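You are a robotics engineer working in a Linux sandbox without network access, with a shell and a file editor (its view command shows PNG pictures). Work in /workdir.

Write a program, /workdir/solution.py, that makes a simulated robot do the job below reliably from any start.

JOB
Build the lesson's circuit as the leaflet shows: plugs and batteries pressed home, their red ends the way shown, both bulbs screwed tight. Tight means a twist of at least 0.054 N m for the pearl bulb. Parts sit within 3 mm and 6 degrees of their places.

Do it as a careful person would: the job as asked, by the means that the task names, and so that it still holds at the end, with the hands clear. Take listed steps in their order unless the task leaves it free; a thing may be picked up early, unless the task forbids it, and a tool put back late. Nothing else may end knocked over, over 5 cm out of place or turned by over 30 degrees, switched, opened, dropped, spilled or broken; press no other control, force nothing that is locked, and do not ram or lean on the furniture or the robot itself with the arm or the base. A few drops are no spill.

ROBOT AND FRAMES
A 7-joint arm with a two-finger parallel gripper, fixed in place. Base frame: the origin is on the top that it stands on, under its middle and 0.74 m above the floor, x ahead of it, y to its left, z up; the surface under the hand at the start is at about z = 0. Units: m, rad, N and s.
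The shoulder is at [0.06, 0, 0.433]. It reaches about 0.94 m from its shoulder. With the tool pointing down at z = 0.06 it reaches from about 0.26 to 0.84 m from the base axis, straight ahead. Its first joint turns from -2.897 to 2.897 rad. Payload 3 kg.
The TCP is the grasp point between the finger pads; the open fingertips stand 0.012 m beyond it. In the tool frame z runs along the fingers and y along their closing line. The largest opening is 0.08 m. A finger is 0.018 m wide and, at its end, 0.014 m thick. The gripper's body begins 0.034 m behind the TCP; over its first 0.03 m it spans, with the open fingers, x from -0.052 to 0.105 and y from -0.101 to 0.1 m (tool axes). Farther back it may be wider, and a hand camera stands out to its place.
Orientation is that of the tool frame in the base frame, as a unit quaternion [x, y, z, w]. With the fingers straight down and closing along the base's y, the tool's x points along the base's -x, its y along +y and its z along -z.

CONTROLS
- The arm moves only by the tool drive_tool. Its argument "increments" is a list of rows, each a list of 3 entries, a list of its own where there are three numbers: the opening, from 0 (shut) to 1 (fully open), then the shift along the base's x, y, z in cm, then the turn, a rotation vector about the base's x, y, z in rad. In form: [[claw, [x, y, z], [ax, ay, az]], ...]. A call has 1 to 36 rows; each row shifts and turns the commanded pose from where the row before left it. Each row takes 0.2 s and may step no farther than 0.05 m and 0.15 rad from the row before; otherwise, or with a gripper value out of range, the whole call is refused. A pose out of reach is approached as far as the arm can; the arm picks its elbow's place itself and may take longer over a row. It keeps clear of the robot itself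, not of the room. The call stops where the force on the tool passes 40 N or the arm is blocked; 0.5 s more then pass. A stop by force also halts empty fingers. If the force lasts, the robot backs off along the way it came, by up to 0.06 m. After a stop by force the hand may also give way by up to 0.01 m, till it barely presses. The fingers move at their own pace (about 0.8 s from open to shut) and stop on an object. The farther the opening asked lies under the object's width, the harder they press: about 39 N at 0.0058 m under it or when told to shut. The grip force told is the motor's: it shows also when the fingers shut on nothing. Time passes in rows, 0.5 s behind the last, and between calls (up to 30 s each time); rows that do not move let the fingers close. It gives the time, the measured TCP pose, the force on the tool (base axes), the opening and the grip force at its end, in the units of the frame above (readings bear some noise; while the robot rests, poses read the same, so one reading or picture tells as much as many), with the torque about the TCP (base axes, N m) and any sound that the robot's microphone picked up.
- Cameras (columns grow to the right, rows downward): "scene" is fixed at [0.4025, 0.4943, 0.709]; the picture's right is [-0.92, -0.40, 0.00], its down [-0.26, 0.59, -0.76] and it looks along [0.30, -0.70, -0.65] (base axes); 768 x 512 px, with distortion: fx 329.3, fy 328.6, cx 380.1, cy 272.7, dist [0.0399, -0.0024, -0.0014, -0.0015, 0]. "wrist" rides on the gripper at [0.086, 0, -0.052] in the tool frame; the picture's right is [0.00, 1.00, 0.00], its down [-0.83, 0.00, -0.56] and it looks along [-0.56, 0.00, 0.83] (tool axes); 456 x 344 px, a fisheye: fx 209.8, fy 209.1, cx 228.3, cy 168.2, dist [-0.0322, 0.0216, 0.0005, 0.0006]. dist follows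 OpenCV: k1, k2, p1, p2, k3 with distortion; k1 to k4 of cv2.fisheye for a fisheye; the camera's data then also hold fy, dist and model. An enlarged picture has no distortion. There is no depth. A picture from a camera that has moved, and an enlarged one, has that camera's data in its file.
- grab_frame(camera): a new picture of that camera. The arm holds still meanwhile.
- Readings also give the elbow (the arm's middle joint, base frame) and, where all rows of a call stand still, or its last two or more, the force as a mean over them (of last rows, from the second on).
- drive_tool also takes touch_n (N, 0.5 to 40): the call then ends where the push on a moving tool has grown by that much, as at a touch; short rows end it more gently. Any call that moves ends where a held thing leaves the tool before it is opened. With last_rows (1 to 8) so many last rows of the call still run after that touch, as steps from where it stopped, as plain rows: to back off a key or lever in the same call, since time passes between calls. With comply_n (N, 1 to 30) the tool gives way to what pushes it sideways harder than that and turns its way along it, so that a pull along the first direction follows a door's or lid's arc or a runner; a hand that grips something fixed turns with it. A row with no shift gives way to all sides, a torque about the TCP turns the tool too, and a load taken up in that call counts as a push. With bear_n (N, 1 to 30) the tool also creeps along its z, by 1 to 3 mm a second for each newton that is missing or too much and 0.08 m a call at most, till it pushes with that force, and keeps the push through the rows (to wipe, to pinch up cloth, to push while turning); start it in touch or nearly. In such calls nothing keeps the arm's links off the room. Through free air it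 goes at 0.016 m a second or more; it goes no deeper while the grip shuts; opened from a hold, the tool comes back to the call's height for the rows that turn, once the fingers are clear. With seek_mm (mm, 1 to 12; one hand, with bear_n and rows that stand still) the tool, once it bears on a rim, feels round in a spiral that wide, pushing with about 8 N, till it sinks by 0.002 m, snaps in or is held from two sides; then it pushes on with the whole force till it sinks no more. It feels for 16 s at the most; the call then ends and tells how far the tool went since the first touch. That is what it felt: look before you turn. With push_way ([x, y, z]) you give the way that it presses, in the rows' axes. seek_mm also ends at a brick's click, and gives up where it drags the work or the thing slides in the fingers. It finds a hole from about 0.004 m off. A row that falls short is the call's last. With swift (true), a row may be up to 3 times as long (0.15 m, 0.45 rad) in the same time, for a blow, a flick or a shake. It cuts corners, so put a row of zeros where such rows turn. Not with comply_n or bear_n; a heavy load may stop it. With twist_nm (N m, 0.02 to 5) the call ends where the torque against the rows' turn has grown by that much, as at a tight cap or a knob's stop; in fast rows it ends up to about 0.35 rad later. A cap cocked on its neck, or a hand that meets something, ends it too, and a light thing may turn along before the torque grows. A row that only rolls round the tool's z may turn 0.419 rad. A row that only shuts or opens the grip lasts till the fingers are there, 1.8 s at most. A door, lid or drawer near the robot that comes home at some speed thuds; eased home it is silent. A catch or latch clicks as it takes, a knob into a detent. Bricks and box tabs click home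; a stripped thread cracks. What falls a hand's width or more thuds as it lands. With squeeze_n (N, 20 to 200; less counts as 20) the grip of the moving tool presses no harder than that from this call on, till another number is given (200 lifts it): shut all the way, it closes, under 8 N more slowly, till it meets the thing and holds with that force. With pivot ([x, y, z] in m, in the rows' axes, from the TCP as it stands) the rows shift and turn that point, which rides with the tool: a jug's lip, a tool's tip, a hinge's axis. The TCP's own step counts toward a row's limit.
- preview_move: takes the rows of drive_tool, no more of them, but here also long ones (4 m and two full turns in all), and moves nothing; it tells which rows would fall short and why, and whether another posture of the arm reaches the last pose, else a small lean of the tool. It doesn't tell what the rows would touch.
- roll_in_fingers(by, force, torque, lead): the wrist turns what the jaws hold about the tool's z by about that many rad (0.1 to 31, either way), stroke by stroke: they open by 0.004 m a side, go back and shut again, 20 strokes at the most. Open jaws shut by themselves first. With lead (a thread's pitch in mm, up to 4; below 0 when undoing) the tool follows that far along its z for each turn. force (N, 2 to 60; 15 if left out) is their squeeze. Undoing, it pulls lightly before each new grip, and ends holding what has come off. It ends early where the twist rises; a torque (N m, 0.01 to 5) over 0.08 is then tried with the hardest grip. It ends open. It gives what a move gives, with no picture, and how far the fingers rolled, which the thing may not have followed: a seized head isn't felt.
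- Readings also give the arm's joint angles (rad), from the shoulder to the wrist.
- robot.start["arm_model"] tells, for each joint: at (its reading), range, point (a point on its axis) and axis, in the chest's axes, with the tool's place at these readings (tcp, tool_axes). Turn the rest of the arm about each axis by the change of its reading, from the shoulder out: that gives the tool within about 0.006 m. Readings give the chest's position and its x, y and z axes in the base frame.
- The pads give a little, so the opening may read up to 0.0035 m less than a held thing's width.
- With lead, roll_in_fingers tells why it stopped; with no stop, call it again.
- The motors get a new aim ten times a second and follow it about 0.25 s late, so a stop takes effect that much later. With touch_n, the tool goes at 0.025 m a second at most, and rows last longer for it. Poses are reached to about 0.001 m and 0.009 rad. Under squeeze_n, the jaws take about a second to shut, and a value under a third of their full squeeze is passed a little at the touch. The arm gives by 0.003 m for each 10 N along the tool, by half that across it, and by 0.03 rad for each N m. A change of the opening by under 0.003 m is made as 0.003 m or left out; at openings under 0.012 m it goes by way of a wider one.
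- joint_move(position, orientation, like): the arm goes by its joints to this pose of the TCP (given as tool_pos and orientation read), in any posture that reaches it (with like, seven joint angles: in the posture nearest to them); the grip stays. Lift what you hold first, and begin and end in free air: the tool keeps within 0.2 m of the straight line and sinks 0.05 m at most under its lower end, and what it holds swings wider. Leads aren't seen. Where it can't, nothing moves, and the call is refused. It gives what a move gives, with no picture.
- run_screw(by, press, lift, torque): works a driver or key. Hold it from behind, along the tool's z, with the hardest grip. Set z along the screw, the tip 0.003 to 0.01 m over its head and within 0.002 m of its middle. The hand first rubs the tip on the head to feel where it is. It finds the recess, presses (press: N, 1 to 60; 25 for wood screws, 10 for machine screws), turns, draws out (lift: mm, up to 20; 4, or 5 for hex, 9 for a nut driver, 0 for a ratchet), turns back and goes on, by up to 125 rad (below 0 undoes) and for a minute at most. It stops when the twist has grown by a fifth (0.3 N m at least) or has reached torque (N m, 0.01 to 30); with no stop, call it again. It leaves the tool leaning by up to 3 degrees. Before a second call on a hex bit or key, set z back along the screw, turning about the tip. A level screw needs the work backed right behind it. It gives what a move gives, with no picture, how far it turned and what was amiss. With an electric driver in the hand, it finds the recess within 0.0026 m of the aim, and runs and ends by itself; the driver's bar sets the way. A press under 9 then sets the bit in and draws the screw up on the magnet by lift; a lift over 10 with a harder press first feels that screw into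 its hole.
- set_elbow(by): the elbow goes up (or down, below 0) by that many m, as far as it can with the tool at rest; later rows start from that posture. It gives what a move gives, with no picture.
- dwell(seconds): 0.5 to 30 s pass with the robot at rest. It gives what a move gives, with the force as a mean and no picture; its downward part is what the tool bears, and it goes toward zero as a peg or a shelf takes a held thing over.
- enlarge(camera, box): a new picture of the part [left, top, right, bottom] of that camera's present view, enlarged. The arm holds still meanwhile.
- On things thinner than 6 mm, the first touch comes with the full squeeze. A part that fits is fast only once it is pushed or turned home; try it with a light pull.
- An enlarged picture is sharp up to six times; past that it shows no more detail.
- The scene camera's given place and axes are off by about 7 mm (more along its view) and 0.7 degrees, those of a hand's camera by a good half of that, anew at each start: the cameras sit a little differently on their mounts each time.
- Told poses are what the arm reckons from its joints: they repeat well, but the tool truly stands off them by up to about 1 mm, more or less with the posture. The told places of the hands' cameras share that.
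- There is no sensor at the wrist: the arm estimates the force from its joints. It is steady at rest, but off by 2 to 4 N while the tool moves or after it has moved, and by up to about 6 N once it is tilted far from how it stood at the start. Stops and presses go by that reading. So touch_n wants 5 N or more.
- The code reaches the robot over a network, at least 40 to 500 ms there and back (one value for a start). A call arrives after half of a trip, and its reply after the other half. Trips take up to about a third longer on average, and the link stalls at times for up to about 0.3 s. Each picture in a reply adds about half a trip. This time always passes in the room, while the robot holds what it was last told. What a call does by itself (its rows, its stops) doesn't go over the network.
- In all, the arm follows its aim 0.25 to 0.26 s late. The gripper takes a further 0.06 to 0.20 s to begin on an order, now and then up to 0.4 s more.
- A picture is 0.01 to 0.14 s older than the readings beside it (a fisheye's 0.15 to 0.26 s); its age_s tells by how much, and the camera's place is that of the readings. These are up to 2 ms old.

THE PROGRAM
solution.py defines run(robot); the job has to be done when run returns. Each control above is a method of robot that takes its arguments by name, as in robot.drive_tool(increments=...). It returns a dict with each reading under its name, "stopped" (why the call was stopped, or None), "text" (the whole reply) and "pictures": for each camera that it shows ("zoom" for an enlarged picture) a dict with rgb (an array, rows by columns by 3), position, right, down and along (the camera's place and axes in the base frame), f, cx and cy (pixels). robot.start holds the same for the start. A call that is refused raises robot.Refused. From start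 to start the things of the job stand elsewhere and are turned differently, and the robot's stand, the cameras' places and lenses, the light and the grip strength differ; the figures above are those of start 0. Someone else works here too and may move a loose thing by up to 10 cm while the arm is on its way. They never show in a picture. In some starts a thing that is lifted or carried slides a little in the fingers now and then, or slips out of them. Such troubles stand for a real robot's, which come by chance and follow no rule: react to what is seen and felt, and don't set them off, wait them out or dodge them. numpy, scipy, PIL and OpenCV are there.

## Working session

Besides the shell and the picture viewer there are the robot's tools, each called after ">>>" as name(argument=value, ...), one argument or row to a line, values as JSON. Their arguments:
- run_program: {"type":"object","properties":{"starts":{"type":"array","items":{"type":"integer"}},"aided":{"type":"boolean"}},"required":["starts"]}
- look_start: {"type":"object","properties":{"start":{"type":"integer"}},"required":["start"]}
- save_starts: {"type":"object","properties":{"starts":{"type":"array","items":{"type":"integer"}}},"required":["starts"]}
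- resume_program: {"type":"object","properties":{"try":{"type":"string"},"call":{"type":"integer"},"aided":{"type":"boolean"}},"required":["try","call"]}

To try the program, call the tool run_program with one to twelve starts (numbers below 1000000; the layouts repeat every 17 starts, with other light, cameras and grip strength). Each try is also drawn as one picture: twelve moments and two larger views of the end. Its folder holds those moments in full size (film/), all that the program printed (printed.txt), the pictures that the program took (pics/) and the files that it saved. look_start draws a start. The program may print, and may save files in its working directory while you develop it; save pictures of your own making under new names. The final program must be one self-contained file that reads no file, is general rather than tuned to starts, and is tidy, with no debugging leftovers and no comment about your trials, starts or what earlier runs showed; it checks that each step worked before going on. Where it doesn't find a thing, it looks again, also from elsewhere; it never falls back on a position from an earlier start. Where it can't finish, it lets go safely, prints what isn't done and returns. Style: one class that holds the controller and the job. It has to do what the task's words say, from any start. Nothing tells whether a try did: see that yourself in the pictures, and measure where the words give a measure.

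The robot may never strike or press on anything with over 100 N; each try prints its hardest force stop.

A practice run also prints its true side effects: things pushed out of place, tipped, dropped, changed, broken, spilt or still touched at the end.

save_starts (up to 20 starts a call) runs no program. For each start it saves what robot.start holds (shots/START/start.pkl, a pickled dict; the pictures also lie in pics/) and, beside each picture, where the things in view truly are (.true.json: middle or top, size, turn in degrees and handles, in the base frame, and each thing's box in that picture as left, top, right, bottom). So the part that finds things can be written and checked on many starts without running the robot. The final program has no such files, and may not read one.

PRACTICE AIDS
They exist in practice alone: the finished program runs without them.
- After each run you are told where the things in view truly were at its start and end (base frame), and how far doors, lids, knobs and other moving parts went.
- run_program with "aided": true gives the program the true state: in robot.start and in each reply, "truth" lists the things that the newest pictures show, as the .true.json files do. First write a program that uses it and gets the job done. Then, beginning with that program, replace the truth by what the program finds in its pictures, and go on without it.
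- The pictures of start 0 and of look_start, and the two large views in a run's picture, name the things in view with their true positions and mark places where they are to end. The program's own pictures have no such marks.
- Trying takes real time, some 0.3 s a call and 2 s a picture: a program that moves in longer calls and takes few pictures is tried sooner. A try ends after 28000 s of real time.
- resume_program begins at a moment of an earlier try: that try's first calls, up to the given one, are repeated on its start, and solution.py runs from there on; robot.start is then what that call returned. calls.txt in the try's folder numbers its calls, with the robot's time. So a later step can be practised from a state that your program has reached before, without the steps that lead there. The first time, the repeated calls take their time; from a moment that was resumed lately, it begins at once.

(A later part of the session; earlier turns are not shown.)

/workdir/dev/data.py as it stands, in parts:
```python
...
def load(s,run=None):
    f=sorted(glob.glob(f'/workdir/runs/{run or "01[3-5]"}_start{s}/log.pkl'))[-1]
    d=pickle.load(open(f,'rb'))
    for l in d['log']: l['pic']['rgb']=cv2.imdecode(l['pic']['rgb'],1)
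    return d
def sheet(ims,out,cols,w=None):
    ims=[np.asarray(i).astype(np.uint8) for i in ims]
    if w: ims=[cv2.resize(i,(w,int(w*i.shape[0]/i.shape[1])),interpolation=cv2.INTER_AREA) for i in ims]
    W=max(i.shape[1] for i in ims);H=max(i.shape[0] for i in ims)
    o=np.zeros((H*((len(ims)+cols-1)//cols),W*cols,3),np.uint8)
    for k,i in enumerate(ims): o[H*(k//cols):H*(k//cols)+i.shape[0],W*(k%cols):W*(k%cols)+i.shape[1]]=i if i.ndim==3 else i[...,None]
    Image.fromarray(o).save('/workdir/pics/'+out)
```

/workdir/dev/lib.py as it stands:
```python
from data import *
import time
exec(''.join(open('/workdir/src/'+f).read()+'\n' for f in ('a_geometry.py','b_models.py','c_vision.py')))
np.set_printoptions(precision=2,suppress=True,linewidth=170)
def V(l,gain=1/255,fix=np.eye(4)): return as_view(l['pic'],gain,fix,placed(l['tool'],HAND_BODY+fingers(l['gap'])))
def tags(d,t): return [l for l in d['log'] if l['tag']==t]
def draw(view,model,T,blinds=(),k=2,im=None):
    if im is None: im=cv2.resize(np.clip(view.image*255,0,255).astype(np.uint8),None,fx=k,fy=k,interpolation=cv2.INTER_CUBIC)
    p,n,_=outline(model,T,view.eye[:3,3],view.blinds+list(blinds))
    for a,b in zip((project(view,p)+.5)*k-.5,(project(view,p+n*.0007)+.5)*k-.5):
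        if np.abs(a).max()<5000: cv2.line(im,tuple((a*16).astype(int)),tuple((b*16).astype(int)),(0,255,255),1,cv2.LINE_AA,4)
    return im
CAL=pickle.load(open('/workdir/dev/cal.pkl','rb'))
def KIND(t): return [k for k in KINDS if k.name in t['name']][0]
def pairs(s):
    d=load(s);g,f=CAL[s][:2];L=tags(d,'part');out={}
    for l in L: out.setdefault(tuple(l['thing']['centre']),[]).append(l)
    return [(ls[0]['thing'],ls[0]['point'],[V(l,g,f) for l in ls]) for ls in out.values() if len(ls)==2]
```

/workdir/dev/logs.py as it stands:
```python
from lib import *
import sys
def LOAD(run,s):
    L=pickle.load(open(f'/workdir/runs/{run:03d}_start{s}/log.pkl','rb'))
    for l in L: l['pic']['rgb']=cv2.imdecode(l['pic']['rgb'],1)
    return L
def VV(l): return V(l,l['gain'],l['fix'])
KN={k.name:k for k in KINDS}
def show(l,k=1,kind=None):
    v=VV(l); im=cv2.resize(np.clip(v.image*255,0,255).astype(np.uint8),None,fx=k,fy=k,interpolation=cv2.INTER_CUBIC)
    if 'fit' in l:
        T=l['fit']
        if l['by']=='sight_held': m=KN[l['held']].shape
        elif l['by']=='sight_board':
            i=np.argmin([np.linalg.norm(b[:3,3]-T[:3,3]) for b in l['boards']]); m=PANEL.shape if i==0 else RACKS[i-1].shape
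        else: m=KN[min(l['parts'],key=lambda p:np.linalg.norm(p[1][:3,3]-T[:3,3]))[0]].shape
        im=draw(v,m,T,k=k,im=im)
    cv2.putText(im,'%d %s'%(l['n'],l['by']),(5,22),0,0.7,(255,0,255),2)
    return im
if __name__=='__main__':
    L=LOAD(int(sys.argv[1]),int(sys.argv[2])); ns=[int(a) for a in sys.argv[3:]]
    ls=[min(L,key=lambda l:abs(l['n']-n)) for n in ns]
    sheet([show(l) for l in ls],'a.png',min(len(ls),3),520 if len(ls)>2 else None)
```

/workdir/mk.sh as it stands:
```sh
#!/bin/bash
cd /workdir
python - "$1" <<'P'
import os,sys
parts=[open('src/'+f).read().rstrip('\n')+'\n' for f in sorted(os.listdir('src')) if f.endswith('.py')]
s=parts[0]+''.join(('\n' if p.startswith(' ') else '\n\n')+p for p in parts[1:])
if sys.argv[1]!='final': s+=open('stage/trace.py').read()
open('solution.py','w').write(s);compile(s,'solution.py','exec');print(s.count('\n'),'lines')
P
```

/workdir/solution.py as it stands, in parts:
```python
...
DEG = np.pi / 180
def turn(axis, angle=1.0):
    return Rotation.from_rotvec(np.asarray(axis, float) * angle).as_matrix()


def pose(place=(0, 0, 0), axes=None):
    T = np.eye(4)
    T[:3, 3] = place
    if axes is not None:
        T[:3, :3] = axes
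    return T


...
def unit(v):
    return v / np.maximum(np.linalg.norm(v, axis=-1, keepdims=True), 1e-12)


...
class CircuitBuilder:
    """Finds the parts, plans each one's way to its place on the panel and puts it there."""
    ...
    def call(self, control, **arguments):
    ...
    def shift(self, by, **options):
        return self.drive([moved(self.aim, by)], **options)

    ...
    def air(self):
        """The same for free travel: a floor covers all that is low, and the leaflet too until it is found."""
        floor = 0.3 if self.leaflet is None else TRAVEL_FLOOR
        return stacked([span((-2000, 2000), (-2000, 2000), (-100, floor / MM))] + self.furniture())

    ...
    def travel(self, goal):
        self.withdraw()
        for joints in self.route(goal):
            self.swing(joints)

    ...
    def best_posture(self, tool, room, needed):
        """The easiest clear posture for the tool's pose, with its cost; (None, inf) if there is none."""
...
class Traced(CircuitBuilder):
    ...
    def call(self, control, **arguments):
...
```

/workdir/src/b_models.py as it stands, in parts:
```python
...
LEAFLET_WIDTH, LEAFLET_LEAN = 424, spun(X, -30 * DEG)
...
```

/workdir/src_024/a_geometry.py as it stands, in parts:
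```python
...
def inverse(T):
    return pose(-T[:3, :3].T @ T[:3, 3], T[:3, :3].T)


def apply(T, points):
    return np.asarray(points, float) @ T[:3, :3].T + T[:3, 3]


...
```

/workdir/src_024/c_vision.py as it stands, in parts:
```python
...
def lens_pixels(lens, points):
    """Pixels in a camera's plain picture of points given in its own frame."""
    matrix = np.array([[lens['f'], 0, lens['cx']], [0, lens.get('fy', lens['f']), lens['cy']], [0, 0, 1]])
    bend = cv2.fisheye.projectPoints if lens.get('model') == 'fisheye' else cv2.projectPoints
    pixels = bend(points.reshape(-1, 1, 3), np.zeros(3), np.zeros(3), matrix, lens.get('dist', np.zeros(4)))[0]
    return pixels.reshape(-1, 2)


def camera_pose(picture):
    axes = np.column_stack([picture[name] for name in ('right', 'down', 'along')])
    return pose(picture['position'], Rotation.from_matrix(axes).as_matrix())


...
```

```bash
cd /workdir && grep -n -A14 "PICK bulb" runs/027_start21/trace.txt | cut -c1-200 | tail -60; grep -c inspect runs/027_start21/trace.txt; echo ------; grep -n -A16 "PICK battery" runs/027_start28/trace.txt | cut -c1-200 | tail -42
```

```text
242:[908 1726s] PICK bulb w17 v18 at [ 165.2 -326.9   15.8] arm 0.8 
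243-[913 1736s]    confirm agree 0.77 n 80 moved [ 0.3  0.2  0.  -0.9  0.3 23.4]
244-[915 1740s]    lower left -0.4 F [-0.5  0.8  0.5]
245-[919 1746s]    held agree 0.47 gap 14.7 change [ 0.1 -0.2 -0.1 -0.2 -0.   0.2]
246-[919 1746s] PUT entry ^60 at [353.4  92.1  74.3] arm 0.5
247-[921 1749s]    refused joint_move was refused: it found no way there; nothing moved
248-[928 1758s]    held agree 0.59 gap 14.7 change [ 0.4  0.3  0.8 -1.8  0.7 -1.1]
249-[929 1758s]    board agree 0.91 n 74 moved [-0.7  0.5  0.3  0.3  0.1  1.3]
250-[931 1762s]       drive_tool z 76.4 F [-0.1  0.3  1.8] gap 14.7 stopped in row 3: the force on the tool changed by as much as was aske []   
251-[931 1762s]    lower left 1.8 F [-0.1  0.3  1.8]
252-[933 1765s] SCREW
253-[933 1765s]    fastening v0 arm 0.6
254-[938 1772s]    confirm agree 0.64 n 75 moved [-0.   0.3 -0.9 -0.2  0.5 -1.3]
255-[940 1775s]    lower left 0.0 F [-1.7  1.7 -1.4]
256-[942 1849s]       roll_in_fingers z 72.7 F [-1.5  1.8 -0.6] gap 25.0 the twist at the wrist rose to the torque asked for []   15.446
--
258:[944 1862s] PICK bulb w17 v19 at [ 259.1 -326.6   17.1] arm 1.0 
259-[949 1871s]    confirm agree 0.76 n 80 moved [ 0.1  0.5  0.   0.  -0.  -5.2]
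260-[951 1875s]    lower left 0.2 F [-2.   1.7 -0.5]
261-[955 1880s]    held agree 0.57 gap 14.7 change [1.  0.2 1.  0.2 0.5 0.1]
262-[955 1880s] PUT entry ^59 at [346.6  -1.8  70.4] arm 0.3
263-[963 1892s]    held agree 0.75 gap 15.0 change [-0.  -0.2 -0.  -0.1 -0.2 -0. ]
264-[964 1892s]    board agree 0.81 n 117 moved [-0.1  0.5  0.2 -0.1 -0.3  0.8]
265-[966 1896s]       drive_tool z 75.7 F [-1.  -0.9 -1.7] gap 15.0 stopped in row 3: the force on the tool changed by as much as was aske []   
266-[966 1896s]    lower left 5.1 F [-1.  -0.9 -1.7]
267-[969 1917s] SCREW
268-[969 1917s]    fastening v0 arm 0.8
269-[974 1924s]    confirm agree 0.32 n 62 moved [-0.6  0.2 -0.6  0.   0.5  4.1]
270-Trying again: the bulb is not where it was.
271-[977 1928s]    refind False agree 0.12
272-[984 1941s]    standing bulb None agree 0.71
489
------
248:[863 1876s] PICK battery w14 v0 at [ 350.6 -135.8   37.6] arm 0.7 
249-[867 1883s]    confirm agree 0.55 n 72 moved [ 0.2 -0.5 -0.   0.3 -0.   6.8]
250-[869 1887s]    lower left 0.2 F [0.1 0.1 2.5]
251-[873 1892s]    held agree 0.79 gap 12.9 change [ 0.9  0.3 -0.3 -0.2 31.8  0. ]
252-[873 1892s] PUT home v4 at [415.3 229.7  45.5] arm 0.3
253-[877 1899s]    held agree 0.78 gap 12.9 change [ 0.2 -0.2 -0.4  0.1  4.  -2.3]
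254-[878 1899s]    board agree 0.76 n 115 moved [ 0.4 -0.4 -0.   1.1 -0.2 -1.1]
255-[881 1904s]    lower left 1.8 F [-0.5 -0.3  4.6]
256-[884 1908s]       drive_tool z 46.2 F [-3.7 -0.7  8.8] gap 12.9 None []  snap 
257-[885 1909s]    push True steps 3 peak 9 above home 1.0
258:[887 1912s] PICK battery w14 ^0 at [413.8 -90.3  37.6] arm 0.3 
259-[892 1920s]    confirm agree 0.55 n 72 moved [ 0.5  0.1 -0.   0.3  0.  -1.4]
260-[894 1924s]    lower left 0.3 F [-0.2 -0.1  0.2]
261-[898 1930s]    held agree 0.00 gap 12.6 change [0. 0. 0. 0. 0. 0.]
262-[898 1930s] PUT home ^4 at [415.9 162.6  45.9] arm 0.2
263-[902 1936s]    held agree 0.00 gap 12.6 change [0. 0. 0. 0. 0. 0.]
264-[903 1936s]    board agree 0.67 n 124 moved [ 0.5  0.2  0.1  0.2 -0.3  0.1]
265-[905 1940s]    lower left 0.8 F [ 0.4 -0.8  4. ]
266-[913 1949s]    push False steps 7 peak 10 above home -6.5
267-[915 1952s] PRESS battery
268-Trying again: the hand cannot get at the battery.
269-[915 1952s] PRESS battery
270-Trying again: the hand cannot get at the battery.
271-[915 1952s] PRESS battery
272-Trying again: the hand cannot get at the battery.
273-[915 1952s] PRESS battery
274-Trying again: the hand cannot get at the battery.
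```

```bash
cd /workdir && sed -n '648,656p' runs/027_start18/calls.txt | cut -c1-420; sed -n '262,270p' runs/027_start18/calls.txt | cut -c1-420; cat start0/pics/000_scene.json | head -c 600; echo; python - <<'P'
import pickle
for s in (1,):
    st=pickle.load(open(f'/workdir/shots/{s}/start.pkl','rb'))
    print(st['pictures']['scene']['position'], st['pictures']['scene']['along'])
P
ls runs/027_start18/pics | head -4; ls runs/027_start18/film
```

```text
648 1264.8 s drive_tool
649 1266.2 s dwell
650 1266.5 s enlarge
651 1274.8 s joint_move
652 1276.7 s joint_move
653 1285.1 s joint_move
654 1287.2 s joint_move
655 1289.0 s drive_tool
656 1291.8 s drive_tool
262 563.8 s dwell
263 564.1 s enlarge
264 579.1 s joint_move
265 581.7 s joint_move
266 583.7 s joint_move
267 585.5 s drive_tool
268 588.0 s drive_tool
269 589.7 s drive_tool
270 592.3 s drive_tool
{"position": [0.4025, 0.4943, 0.709], "right": [-0.918, -0.3966, 0.0], "down": [-0.2564, 0.5933, -0.763], "along": [0.3026, -0.7005, -0.6464], "f": 329.3, "cx": 380.1, "cy": 272.7, "fy": 328.6, "dist": [0.0399, -0.0024, -0.0014, -0.0015, 0], "model": "radial", "age_s": 0.058}
[0.2227 0.6465 0.5475] [ 0.3312 -0.4268 -0.8415]
000_scene.json
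000_scene.png
000_wrist.json
000_wrist.png
00_0s.png
01_49s.png
02_100s.png
03_157s.png
04_258s.png
05_406s.png
06_644s.png
07_840s.png
08_1040s.png
09_1226s.png
10_1530s.png
11_1834s.png
```

View /workdir/runs/027_start18/film.png

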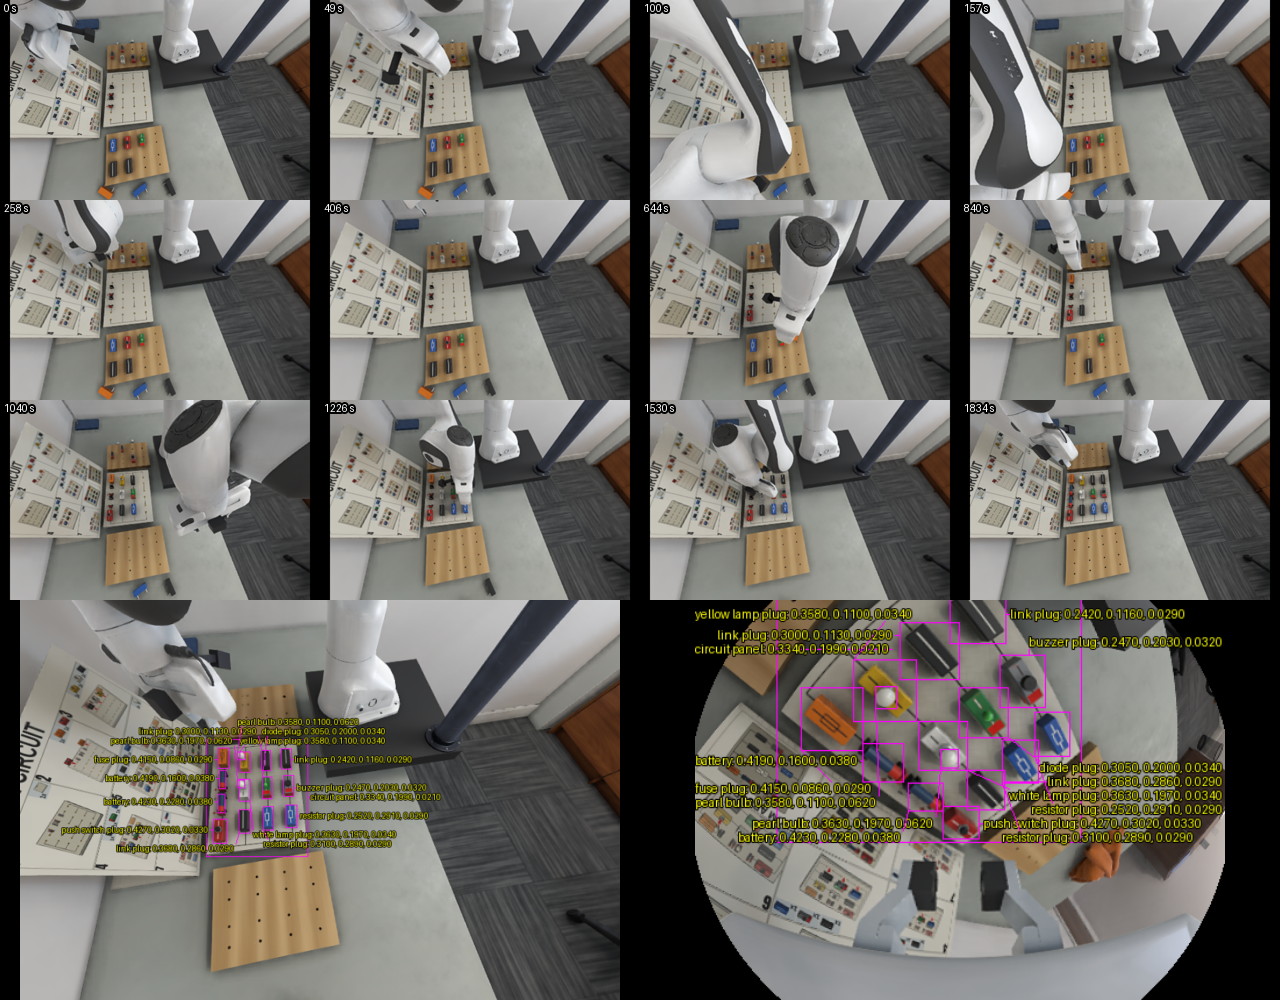

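```bash
cd /workdir/dev && OMP_NUM_THREADS=1 python - <<'P'
from logs import *
L=LOAD(27,28)
ls=[min(L,key=lambda l:abs(l['n']-n)) for n in (873,892,898,902)]
a=[show(l) for l in ls]
L=pickle.load(open('/workdir/runs/027_start21/log.pkl','rb'))
L=[l for l in L if l['n']<1010]
for l in L: l['pic']['rgb']=cv2.imdecode(l['pic']['rgb'],1)
pickle.dump(L,open('/workdir/dev/l21.pkl','wb'))
print([(l['n'],l['by']) for l in L[-16:]], L[-1]['gain']*255)
a+=[show(min(L,key=lambda l:abs(l['n']-n))) for n in (938,974,977,981,984)]
sheet(a,'a.png',3,480)
P
sed -n '270,290p' /workdir/runs/027_start21/trace.txt | cut -c1-200; awk '{print $4}' /workdir/runs/027_start25/calls.txt | head -0; grep -n roll_in /workdir/runs/027_start25/calls.txt; ls /workdir/runs/027_start25/pics | wc -l; ls /workdir/runs/027_start25/pics | sed -n '300,400p' | tr '\n' ' '
```

```text
[(929, 'sight_board'), (938, 'confirm'), (949, 'confirm'), (955, 'sight_held'), (963, 'sight_held'), (964, 'sight_board'), (974, 'confirm'), (977, 'view_from'), (980, 'view_from'), (984, 'view_from'), (987, 'view_from'), (990, 'view_from'), (994, 'view_from'), (997, 'view_from'), (1003, 'view_from'), (1006, 'view_from')] [1.02 1.12 1.22]
Trying again: the bulb is not where it was.
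[977 1928s]    refind False agree 0.12
[984 1941s]    standing bulb None agree 0.71
[987 1945s] chart [88. 29.]
[994 1955s] inspect [124. 139.] [] lead 1.35
[1003 1973s] inspect [-16. 139.] [] lead 1.34
[1010 1987s] inspect [ 84. 137.] [] lead 1.32
[1017 2001s] inspect [ 48. 135.] [] lead 1.22
[1024 2016s] inspect [ 4. 89.] [] lead 1.14
[1038 2047s] inspect [ 66. 133.] [('link', [448.1, 5.1, 34.3], [-0.04, -0.22, -0.97], 1.5)] lead 1.14
[1044 2061s] inspect [ 30. 131.] [] lead 1.07
[1050 2074s] inspect [-58.  89.] [] lead 1.04
[1057 2091s] inspect [-32. 129.] [] lead 1.03
[1063 2103s] inspect [ -0. 129.] [] lead 1.01
[1069 2115s] inspect [-94. 129.] [] lead 1.00
[1076 2130s] inspect [-74. 129.] [] lead 0.97
[1082 2142s] inspect [-54. 129.] [] lead 0.94
[1088 2155s] inspect [ 96. 151.] [] lead 0.88
[1095 2169s] inspect [62. 87.] [] lead 0.84
[1103 2186s] inspect [ 58. 151.] [] lead 0.78
[1109 2198s] inspect [ -0. 149.] [] lead 0.75
727:727 1352.3 s roll_in_fingers
728:728 1363.9 s roll_in_fingers
796:796 1574.6 s roll_in_fingers
797:797 1585.6 s roll_in_fingers
4760
1418_zoom.png 1422_zoom.json 1422_zoom.png 1425_zoom.json 1425_zoom.png 1429_zoom.json 1429_zoom.png 1432_zoom.json 1432_zoom.png 1436_zoom.json 1436_zoom.png 1439_zoom.json 1439_zoom.png 1443_zoom.json 1443_zoom.png 1447_zoom.json 1447_zoom.png 144_zoom.json 144_zoom.png 1450_zoom.json 1450_zoom.png 1453_zoom.json 1453_zoom.png 1457_zoom.json 1457_zoom.png 1460_zoom.json 1460_zoom.png 1464_zoom.json 1464_zoom.png 1468_zoom.json 1468_zoom.png 1472_zoom.json 1472_zoom.png 1475_zoom.json 1475_zoom.png 1478_zoom.json 1478_zoom.png 147_zoom.json 147_zoom.png 1481_zoom.json 1481_zoom.png 1484_zoom.json 1484_zoom.png 1487_zoom.json 1487_zoom.png 1490_zoom.json 1490_zoom.png 1493_zoom.json 1493_zoom.png 1497_zoom.json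 1497_zoom.png 1500_zoom.json 1500_zoom.png 1503_zoom.json 1503_zoom.png 1506_zoom.json 1506_zoom.png 1510_zoom.json 1510_zoom.png 1513_zoom.json 1513_zoom.png 1518_zoom.json 1518_zoom.png 1521_zoom.json 1521_zoom.png 1525_zoom.json 1525_zoom.png 1528_zoom.json 1528_zoom.png 1531_zoom.json 1531_zoom.png 1534_zoom.json 1534_zoom.png 1538_zoom.json 1538_zoom.png 153_zoom.json 153_zoom.png 1541_zoom.json 1541_zoom.png 1545_zoom.json 1545_zoom.png 1548_zoom.json 1548_zoom.png 1552_zoom.json 1552_zoom.png 1555_zoom.json 1555_zoom.png 1559_zoom.json 1559_zoom.png 1562_zoom.json 1562_zoom.png 1566_zoom.json 1566_zoom.png 1569_zoom.json 1569_zoom.png 1573_zoom.json 1573_zoom.png 1576_zoom.json 1576_zoom.png 1580_zoom.json 1580_zoom.png 
```

View /workdir/pics/a.png

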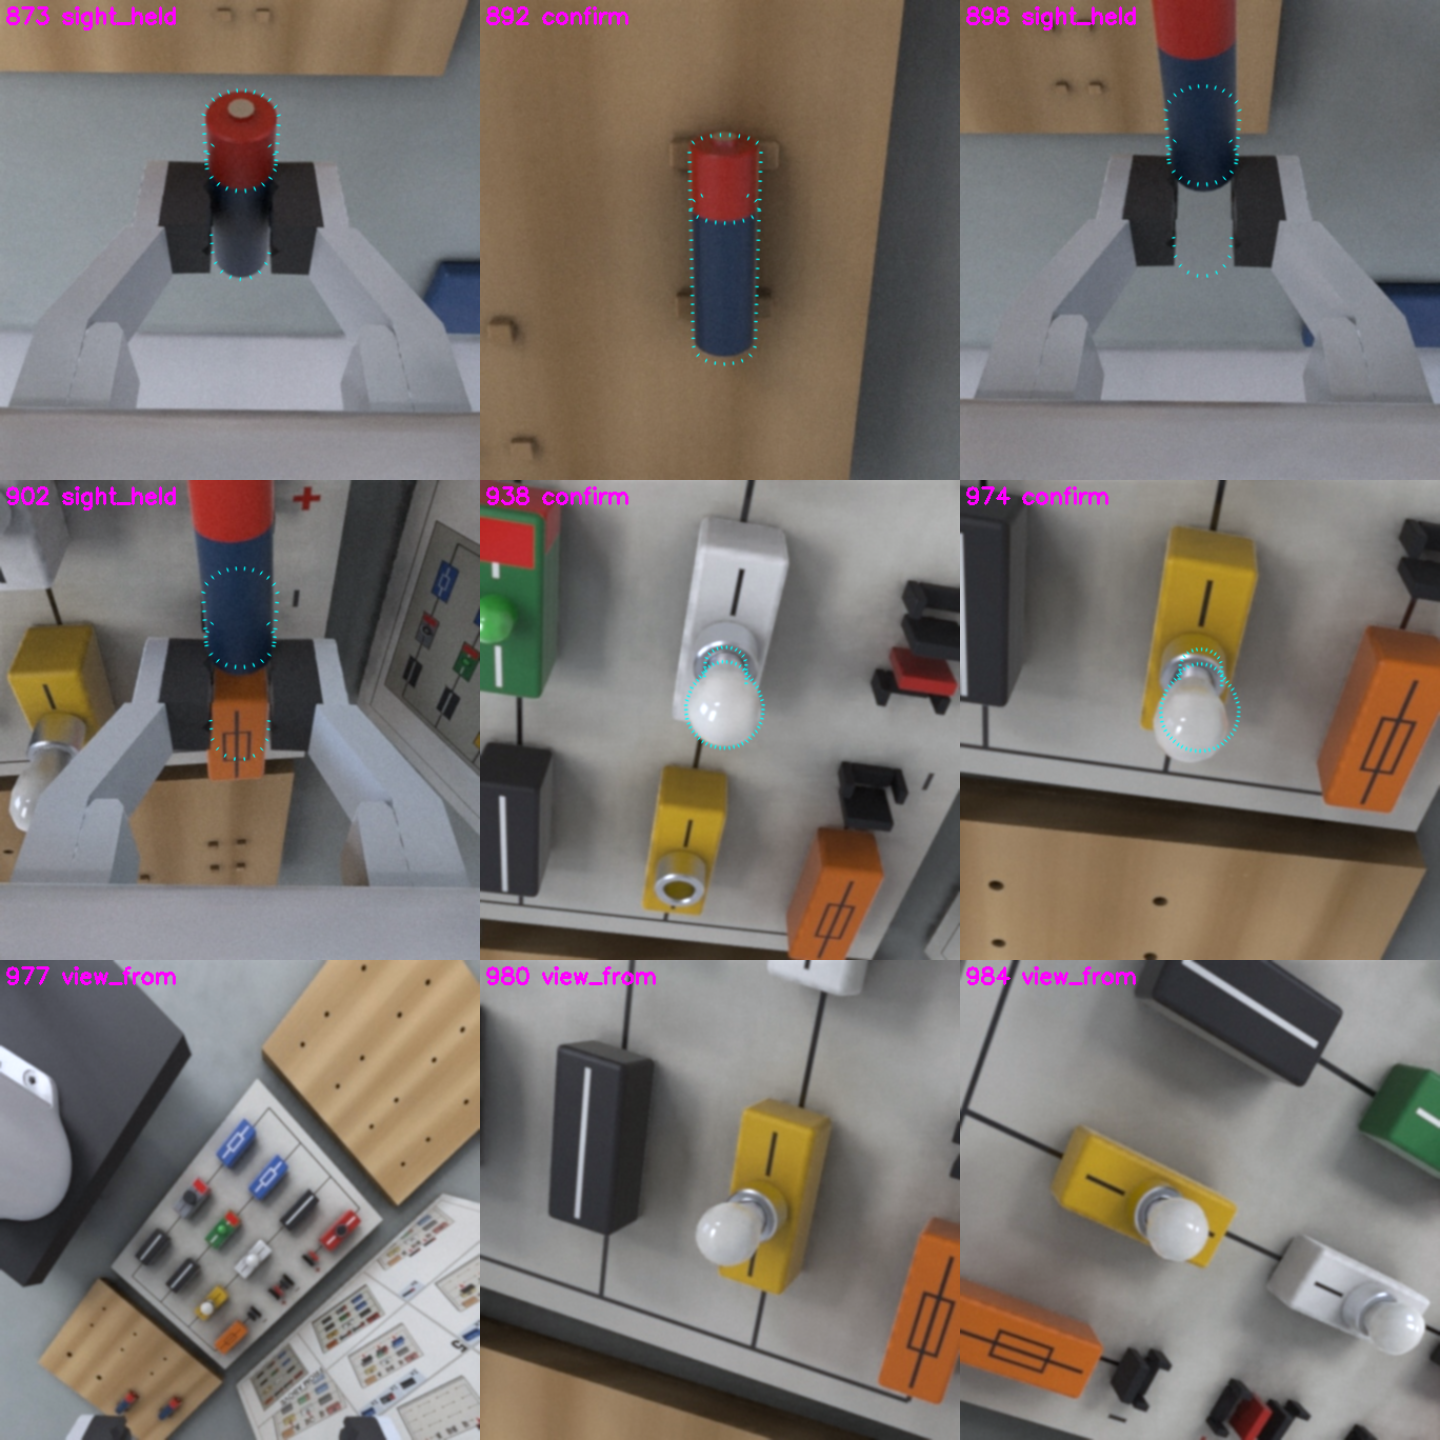

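```bash
cd /workdir && sed -n '845,905p' runs/027_start25/calls.txt | awk '{printf "%s:%s:%s ", $1,$2,$4}'; echo; ls runs/027_start25/pics | grep png | awk -F_ '$1>840 && $1<960 {printf "%s ", $1}'; cd dev; OMP_NUM_THREADS=1 python - <<'P'
from logs import *
L=pickle.load(open('/workdir/dev/l21.pkl','rb'))
l=L[-1]
print(); print('leaflet in panel frame', (inverse(l['boards'][0])@l['leaflet'])[:2,3], np.degrees(np.arctan2(*(inverse(l['boards'][0])@l['leaflet'])[1::-1,0])))
import json,glob
for s in (17,18,19,20,22,23,24,26,28,29):
    l=pickle.load(open(f'/workdir/runs/027_start{s}/log.pkl','rb'))[-1]
    T=l['leaflet']; R=inverse(l['boards'][0])@T
    tr=[t for f in glob.glob(f'/workdir/shots/{s%17}/pics/*.true.json') for t in (lambda j: j if isinstance(j,list) else j.get('things',[]))(json.load(open(f))) if 'leaflet' in t['name']]
    mid=apply(T@LEAFLET_LEAN,(0,0,0.153))
    print(s,R[:2,3].round(3),round(np.degrees(np.arctan2(R[1,0],R[0,0])),1),mid.round(3),tr and (tr[0]['centre'],tr[0]['yaw']))
l=L[-1];T=l['leaflet'];print(apply(T@LEAFLET_LEAN,(0,0,0.153)),[(t['centre'],t['yaw']) for f in glob.glob(f'/workdir/shots/4/pics/*.true.json') for t in (lambda j: j if isinstance(j,list) else j.get('things',[]))(json.load(open(f))) if 'leaflet' in t['name']])
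P
```

```text
845:1656.9:joint_move 846:1658.0:dwell 847:1658.2:enlarge 848:1660.1:drive_tool 849:1661.7:drive_tool 850:1662.7:drive_tool 851:1664.7:drive_tool 852:1665.8:dwell 853:1666.0:enlarge 854:1669.3:joint_move 855:1670.7:drive_tool 856:1671.6:drive_tool 857:1672.7:dwell 858:1672.8:enlarge 859:1673.2:enlarge 860:1674.2:drive_tool 861:1676.0:drive_tool 862:1676.8:drive_tool 863:1677.7:drive_tool 864:1678.5:drive_tool 865:1679.3:drive_tool 866:1680.8:drive_tool 867:1682.7:drive_tool 868:1684.3:joint_move 869:1685.4:dwell 870:1685.5:enlarge 871:1687.7:joint_move 872:1688.8:dwell 873:1689.0:enlarge 874:1690.8:joint_move 875:1691.9:dwell 876:1692.0:enlarge 877:1694.7:joint_move 878:1697.3:joint_move 879:1698.4:dwell 880:1698.5:enlarge 881:1700.5:joint_move 882:1701.6:dwell 883:1701.9:enlarge 884:1703.7:joint_move 885:1704.8:dwell 886:1704.9:enlarge 887:1707.5:joint_move 888:1708.6:dwell 889:1708.7:enlarge 890:1711.1:joint_move 891:1712.2:dwell 892:1712.3:enlarge 893:1714.0:joint_move 894:1715.2:dwell 895:1715.3:enlarge 896:1718.0:joint_move 897:1719.1:dwell 898:1719.2:enlarge 899:1721.5:joint_move 900:1722.6:dwell 901:1722.7:enlarge 902:1727.8:joint_move 903:1728.9:dwell 904:1729.0:enlarge 905:1731.3:joint_move 
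842 843 855 867 873 878 879 891 897 902 903 911 917 923 924 935 938 941 945 948 951 954 957 
leaflet in panel frame [-0.03  0.15] -0.5000000000000009
17 [-0.02  0.15] 1.0 [ 0.55 -0.23  0.13] []
18 [0.01 0.14] 2.0 [0.55 0.18 0.13] []
19 [0.   0.14] -0.0 [0.51 0.25 0.13] []
20 [-0.03  0.17] 4.5 [0.56 0.2  0.13] []
22 [-0.01  0.14] 0.5 [ 0.47 -0.32  0.13] []
23 [-0.   0.2] -2.5 [0.55 0.31 0.13] ([0.574, 0.31, 0.133], -90.0)
24 [0.   0.17] 1.5 [0.56 0.2  0.13] []
26 [0.01 0.14] -2.5 [0.51 0.25 0.13] []
28 [-0.06  0.15] -0.5 [0.55 0.25 0.13] []
29 [0.01 0.14] -4.0 [0.51 0.25 0.13] []
[0.55 0.12 0.13] []
```

```bash
cd /workdir/dev && ls ../runs/027_start25/pics | grep png | awk -F_ '$1>860 && $1<925 {printf "%s ", $0}'; OMP_NUM_THREADS=1 python - <<'P'
from logs import *
import glob
fs=sorted(glob.glob('/workdir/runs/027_start25/pics/*_zoom.png'),key=lambda f:int(f.split('/')[-1].split('_')[0]))
n=lambda f:int(f.split('/')[-1].split('_')[0])
print([n(f) for f in fs[150:185]])
P
grep -c enlarge ../runs/027_start25/calls.txt; grep enlarge ../runs/027_start25/calls.txt | awk '{printf "%s ", $1}' | cut -d' ' -f151-186;  grep enlarge ../runs/027_start25/calls.txt | head -3; ls ../runs/027_start25/pics | sort -n | head -12
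```

```text
867_zoom.png 873_zoom.png 878_zoom.png 879_zoom.png 891_zoom.png 897_zoom.png 902_zoom.png 903_zoom.png 911_zoom.png 917_zoom.png 923_zoom.png 924_zoom.png [938, 941, 945, 948, 951, 954, 957, 960, 963, 966, 969, 973, 976, 979, 983, 988, 994, 1000, 1001, 1006, 1009, 1012, 1016, 1019, 1023, 1026, 1029, 1032, 1035, 1038, 1042, 1045, 1049, 1052, 1056]
2378
873 876 880 883 886 889 892 895 898 901 904 908 911 914 918 922 928 934 935 940 943 946 950 953 957 960 963 966 969 972 975 978 982 985 989 992
4 4.1 s enlarge
7 7.1 s enlarge
10 10.9 s enlarge
000_scene.json
000_scene.png
000_wrist.json
000_wrist.png
004_zoom.json
004_zoom.png
008_zoom.json
008_zoom.png
011_zoom.json
011_zoom.png
015_zoom.json
015_zoom.png
```

```bash
cd /workdir/dev && OMP_NUM_THREADS=1 python - <<'P'
from logs import *
import glob
fs=sorted(glob.glob('/workdir/runs/027_start25/pics/*_zoom.png'),key=lambda f:int(f.split('/')[-1].split('_')[0]))
ims=[]
for k in (149,150,151,152,153,154,163,165,167):
    im=cv2.imread(fs[k])[...,::-1].copy(); cv2.putText(im,'%d'%k,(5,22),0,0.7,(255,0,255),2); ims.append(im)
sheet(ims,'a.png',3,480)
P
```

```text
(no output)
```

View /workdir/pics/a.png

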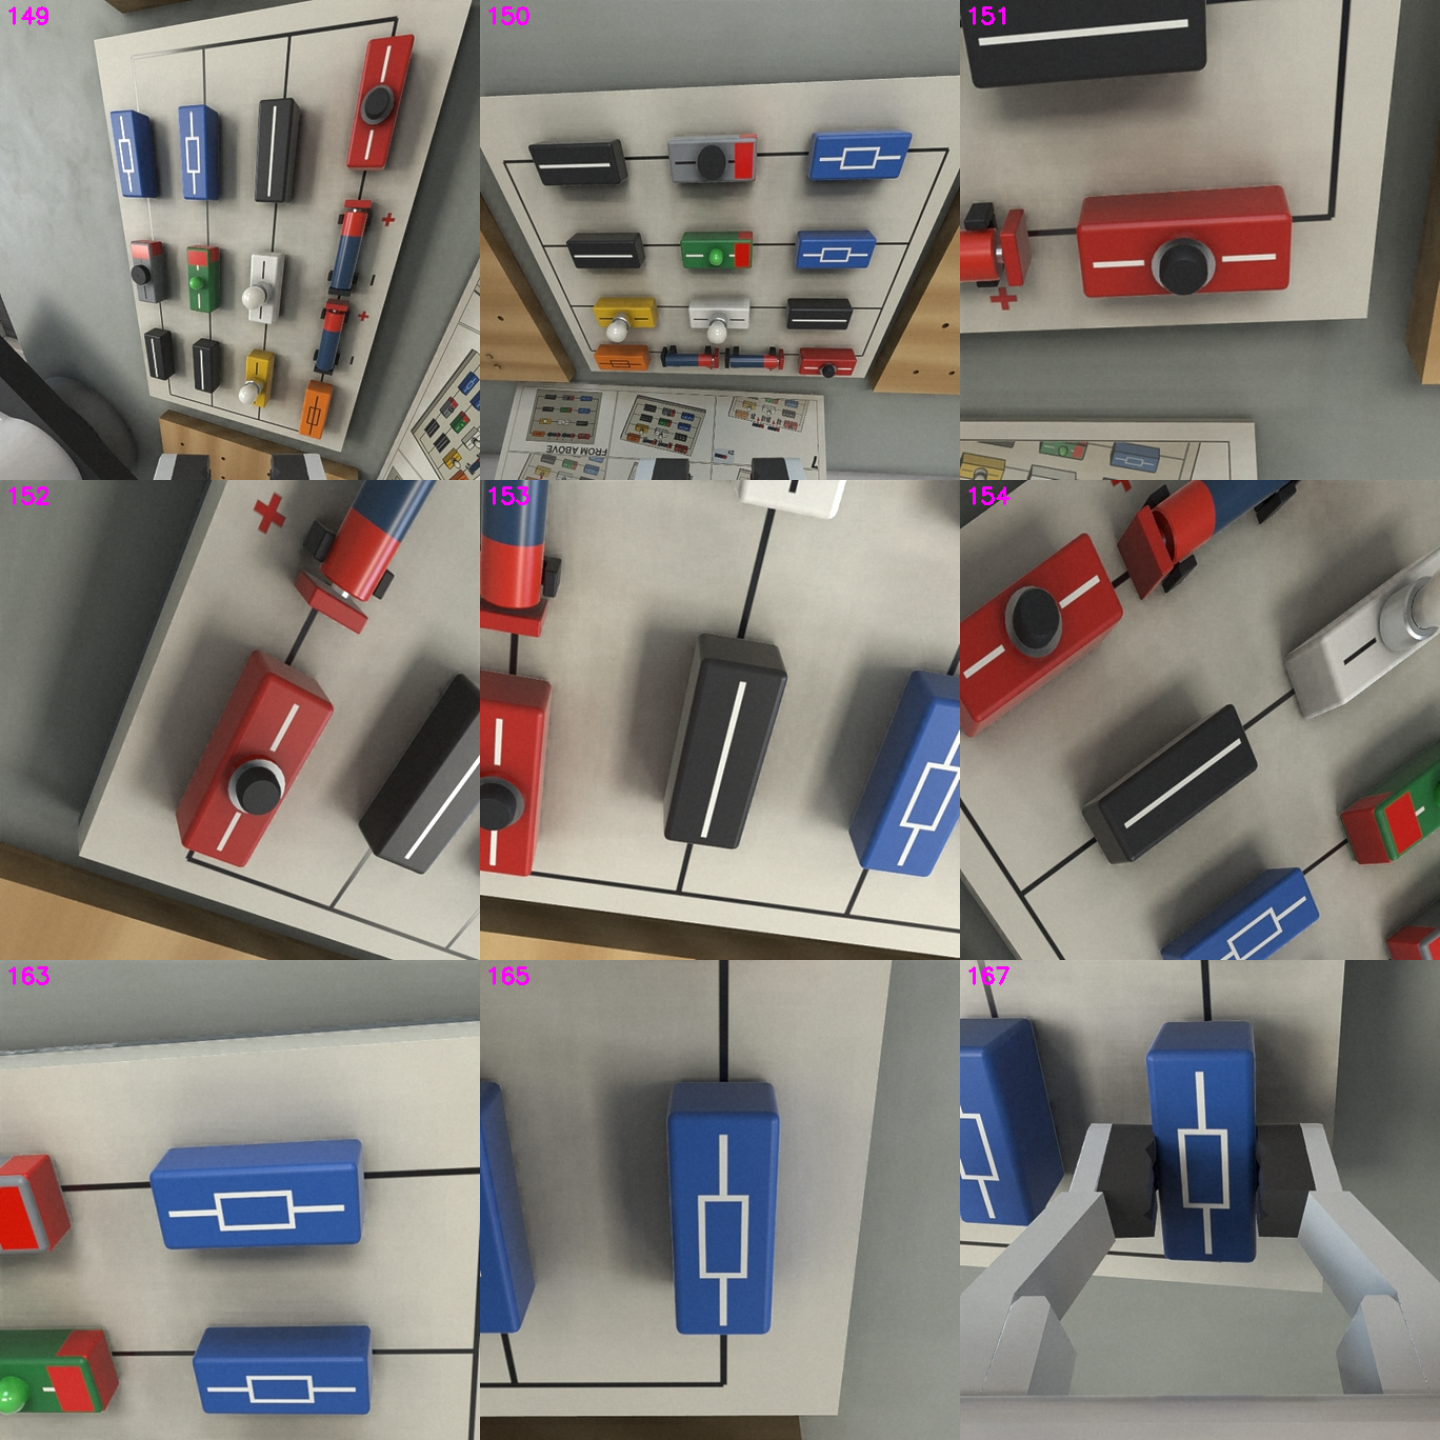

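```bash
cd /workdir && ./mk.sh final && cat >> solution.py <<'P'


def run(robot):
    b = CircuitBuilder(robot)
    eye = np.array(b.scene_eye)
    print(eye)
    b.shift((0.45 - b.aim[2, 3]) * Z, step=0.045)
    for place, target in (((0.36, 0.1, 0.47), eye), ((0.42, 0.0, 0.5), np.array([0.8, 0.35, 0.6]))):
        ahead = unit(target - np.array(place))
        y = unit(np.cross(Z, ahead))
        best = []
        for s in (1, -1):
            axes = np.column_stack([np.cross(s * y, ahead), s * y, ahead]) @ turn(Y, 25 * DEG)
            q, c = b.best_posture(pose(place, axes), b.air(), 0.01)
            if q is not None:
                best.append((c, q))
        try:
            b.travel(min(best, key=lambda o: o[0])[1])
            b.call('dwell', seconds=0.5)
            b.call('grab_frame', camera='wrist')
        except Exception as e:
            print('failed', e)
P
```

```text
1902 lines
```

>>> run_program(
  starts=[18],
)

```text
start 18: the program ran to its end; ended at 14 s after 8 calls; force stops 0; side effects: none; picture: runs/028_start18/film.png
truly, at the start (base frame, m): circuit panel middle [0.334, 0.199, 0.021], turned -93.0 degrees; push switch plug middle [0.35, 0.444, 0.029], turned -90.0 degrees; fuse plug middle [0.445, 0.606, 0.011], turned 143.0 degrees; link plug middle [0.202, 0.643, 0.011], turned -74.0 degrees; white lamp plug middle [0.348, -0.049, 0.03], turned -91.0 degrees; yellow lamp plug middle [0.221, -0.048, 0.03], turned -91.0 degrees; resistor plug middle [0.314, 0.635, 0.011], turned 23.0 degrees; diode plug middle [0.286, 0.444, 0.03], turned -90.0 degrees; link plug middle [0.35, 0.536, 0.025], turned -90.0 degrees; resistor plug middle [0.413, 0.444, 0.025], turned -90.0 degrees; buzzer plug middle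 [0.284, -0.049, 0.028], turned -91.0 degrees; link plug middle [0.413, 0.536, 0.025], turned -90.0 degrees; pearl bulb middle [0.283, -0.234, 0.007], turned -84.0 degrees; pearl bulb middle [0.381, -0.224, 0.007], turned 166.0 degrees; battery middle [0.347, -0.141, 0.029], turned -91.0 degrees; battery middle [0.411, -0.096, 0.029], turned -91.0 degrees
truly, at the end (base frame, m): circuit panel middle [0.334, 0.199, 0.021], turned -93.0 degrees; push switch plug middle [0.35, 0.444, 0.029], turned -90.0 degrees; fuse plug middle [0.445, 0.606, 0.011], turned 143.0 degrees; link plug middle [0.202, 0.643, 0.011], turned -74.0 degrees; white lamp plug middle [0.348, -0.049, 0.03], turned -91.0 degrees; yellow lamp plug middle [0.221, -0.048, 0.03], turned -91.0 degrees; resistor plug middle [0.314, 0.635, 0.011], turned 23.0 degrees; diode plug middle [0.286, 0.444, 0.03], turned -90.0 degrees; link plug middle [0.35, 0.536, 0.025], turned -90.0 degrees; resistor plug middle [0.413, 0.444, 0.025], turned -90.0 degrees; buzzer plug middle [0.284, -0.049, 0.028], turned -91.0 degrees; link plug middle [0.413, 0.536, 0.025], turned -90.0 degrees; pearl bulb middle [0.283, -0.234, 0.007], turned -84.0 degrees; pearl bulb middle [0.381, -0.224, 0.007], turned 166.0 degrees; battery middle [0.347, -0.141, 0.029], turned -91.0 degrees; battery middle [0.411, -0.096, 0.029], turned -91.0 degrees
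[0.2195 0.4971 0.5467]
```

```bash
cd /workdir/dev && ls ../runs/028_start18/pics && python - <<'P'
from logs import *
import glob
fs=sorted(glob.glob('/workdir/runs/028_start18/pics/*_wrist.png'))[1:]
sheet([cv2.resize(cv2.imread(f)[...,::-1],None,fx=1.6,fy=1.6) for f in fs],'a.png',2,None)
import json
for f in fs:
    j=json.load(open(f[:-3]+'json')); 
    T=camera_pose(j); print(j['position'],j['along'],j['down'], lens_pixels({**j,'dist':np.array(j['dist'])},apply(inverse(T),(0.2195,0.4971,0.5467)))*1.6)
P
```

```text
000_scene.json
000_scene.png
000_wrist.json
000_wrist.png
006_wrist.json
006_wrist.png
010_wrist.json
010_wrist.png
[0.383, 0.0315, 0.399] [-0.3127, 0.8885, 0.3359] [0.1121, -0.3167, 0.9419] [[365.04 251.8 ]]
[0.3666, -0.0486, 0.4289] [0.6911, 0.6345, 0.346] [-0.2557, -0.2331, 0.9383] [[716.05 283.71]]
```

View /workdir/pics/a.png

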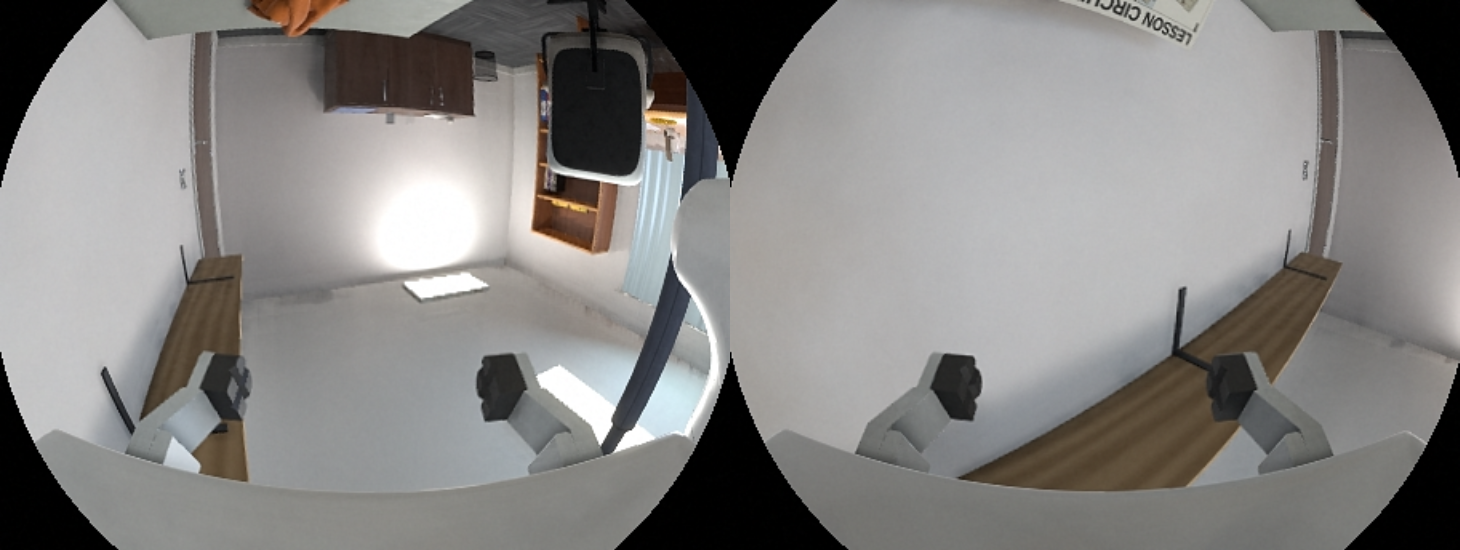

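```bash
cd /workdir/dev && python - <<'P'
from logs import *
import glob,json
fs=sorted(glob.glob('/workdir/runs/028_start18/pics/*_wrist.json'))[1:]
J=[json.load(open(f)) for f in fs]
def ray(j,p):
    K=np.array([[j['f'],0,j['cx']],[0,j['fy'],j['cy']],[0,0,1]])
    u=cv2.fisheye.undistortPoints(np.array([[p]],float)/1.6,K,np.array(j['dist']))[0,0]
    T=camera_pose(j); return T[:3,3],unit(T[:3,:3]@np.r_[u,1])
for name,k,p in [('wall edge',1,(445,352)),('wall edge',1,(230,478)),('front',1,(458,487)),('front',1,(612,262)),('bracket bottom',1,(452,288)),('front',0,(241,255)),('front',0,(246,440)),('wall',0,(188,283)),('br bottom',0,(104,368))]:
    o,d=ray(J[k],p); print(name,[ (o+d*(x-o[0])/d[0]).round(2).tolist() for x in ((0.68,0.72) if 'front' not in name else (0.42,0.46,0.5))])
# front edge: intersect the two planes
def plane(j,a,b):
    o,d=ray(j,a);_,e=ray(j,b);n=unit(np.cross(d,e));return n,n@o
A=[plane(J[0],(241,255),(247,470)),plane(J[1],(458,487),(612,262))]
print(np.linalg.solve([A[0][0],A[1][0],Y],[A[0][1],A[1][1],0.3]))
P
```

```text
wall edge [[0.68, 0.47, 0.83], [0.72, 0.54, 0.88]]
wall edge [[0.68, -0.02, 0.84], [0.72, -0.02, 0.89]]
front [[0.42, 0.1, 0.66], [0.46, 0.2, 0.83], [0.5, 0.31, 1.0]]
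front [[0.42, 0.87, 0.65], [0.46, 1.56, 0.82], [0.5, 2.25, 0.99]]
bracket bottom [[0.68, 0.47, 0.68], [0.72, 0.53, 0.71]]
front [[0.42, 0.79, 0.62], [0.46, 1.61, 0.85], [0.5, 2.43, 1.08]]
front [[0.42, 0.24, 0.63], [0.46, 0.48, 0.87], [0.5, 0.71, 1.12]]
wall [[0.68, 1.31, 0.85], [0.72, 1.48, 0.91]]
br bottom [[0.68, 0.49, 0.69], [0.72, 0.55, 0.73]]
[0.44 0.3  0.76]
```

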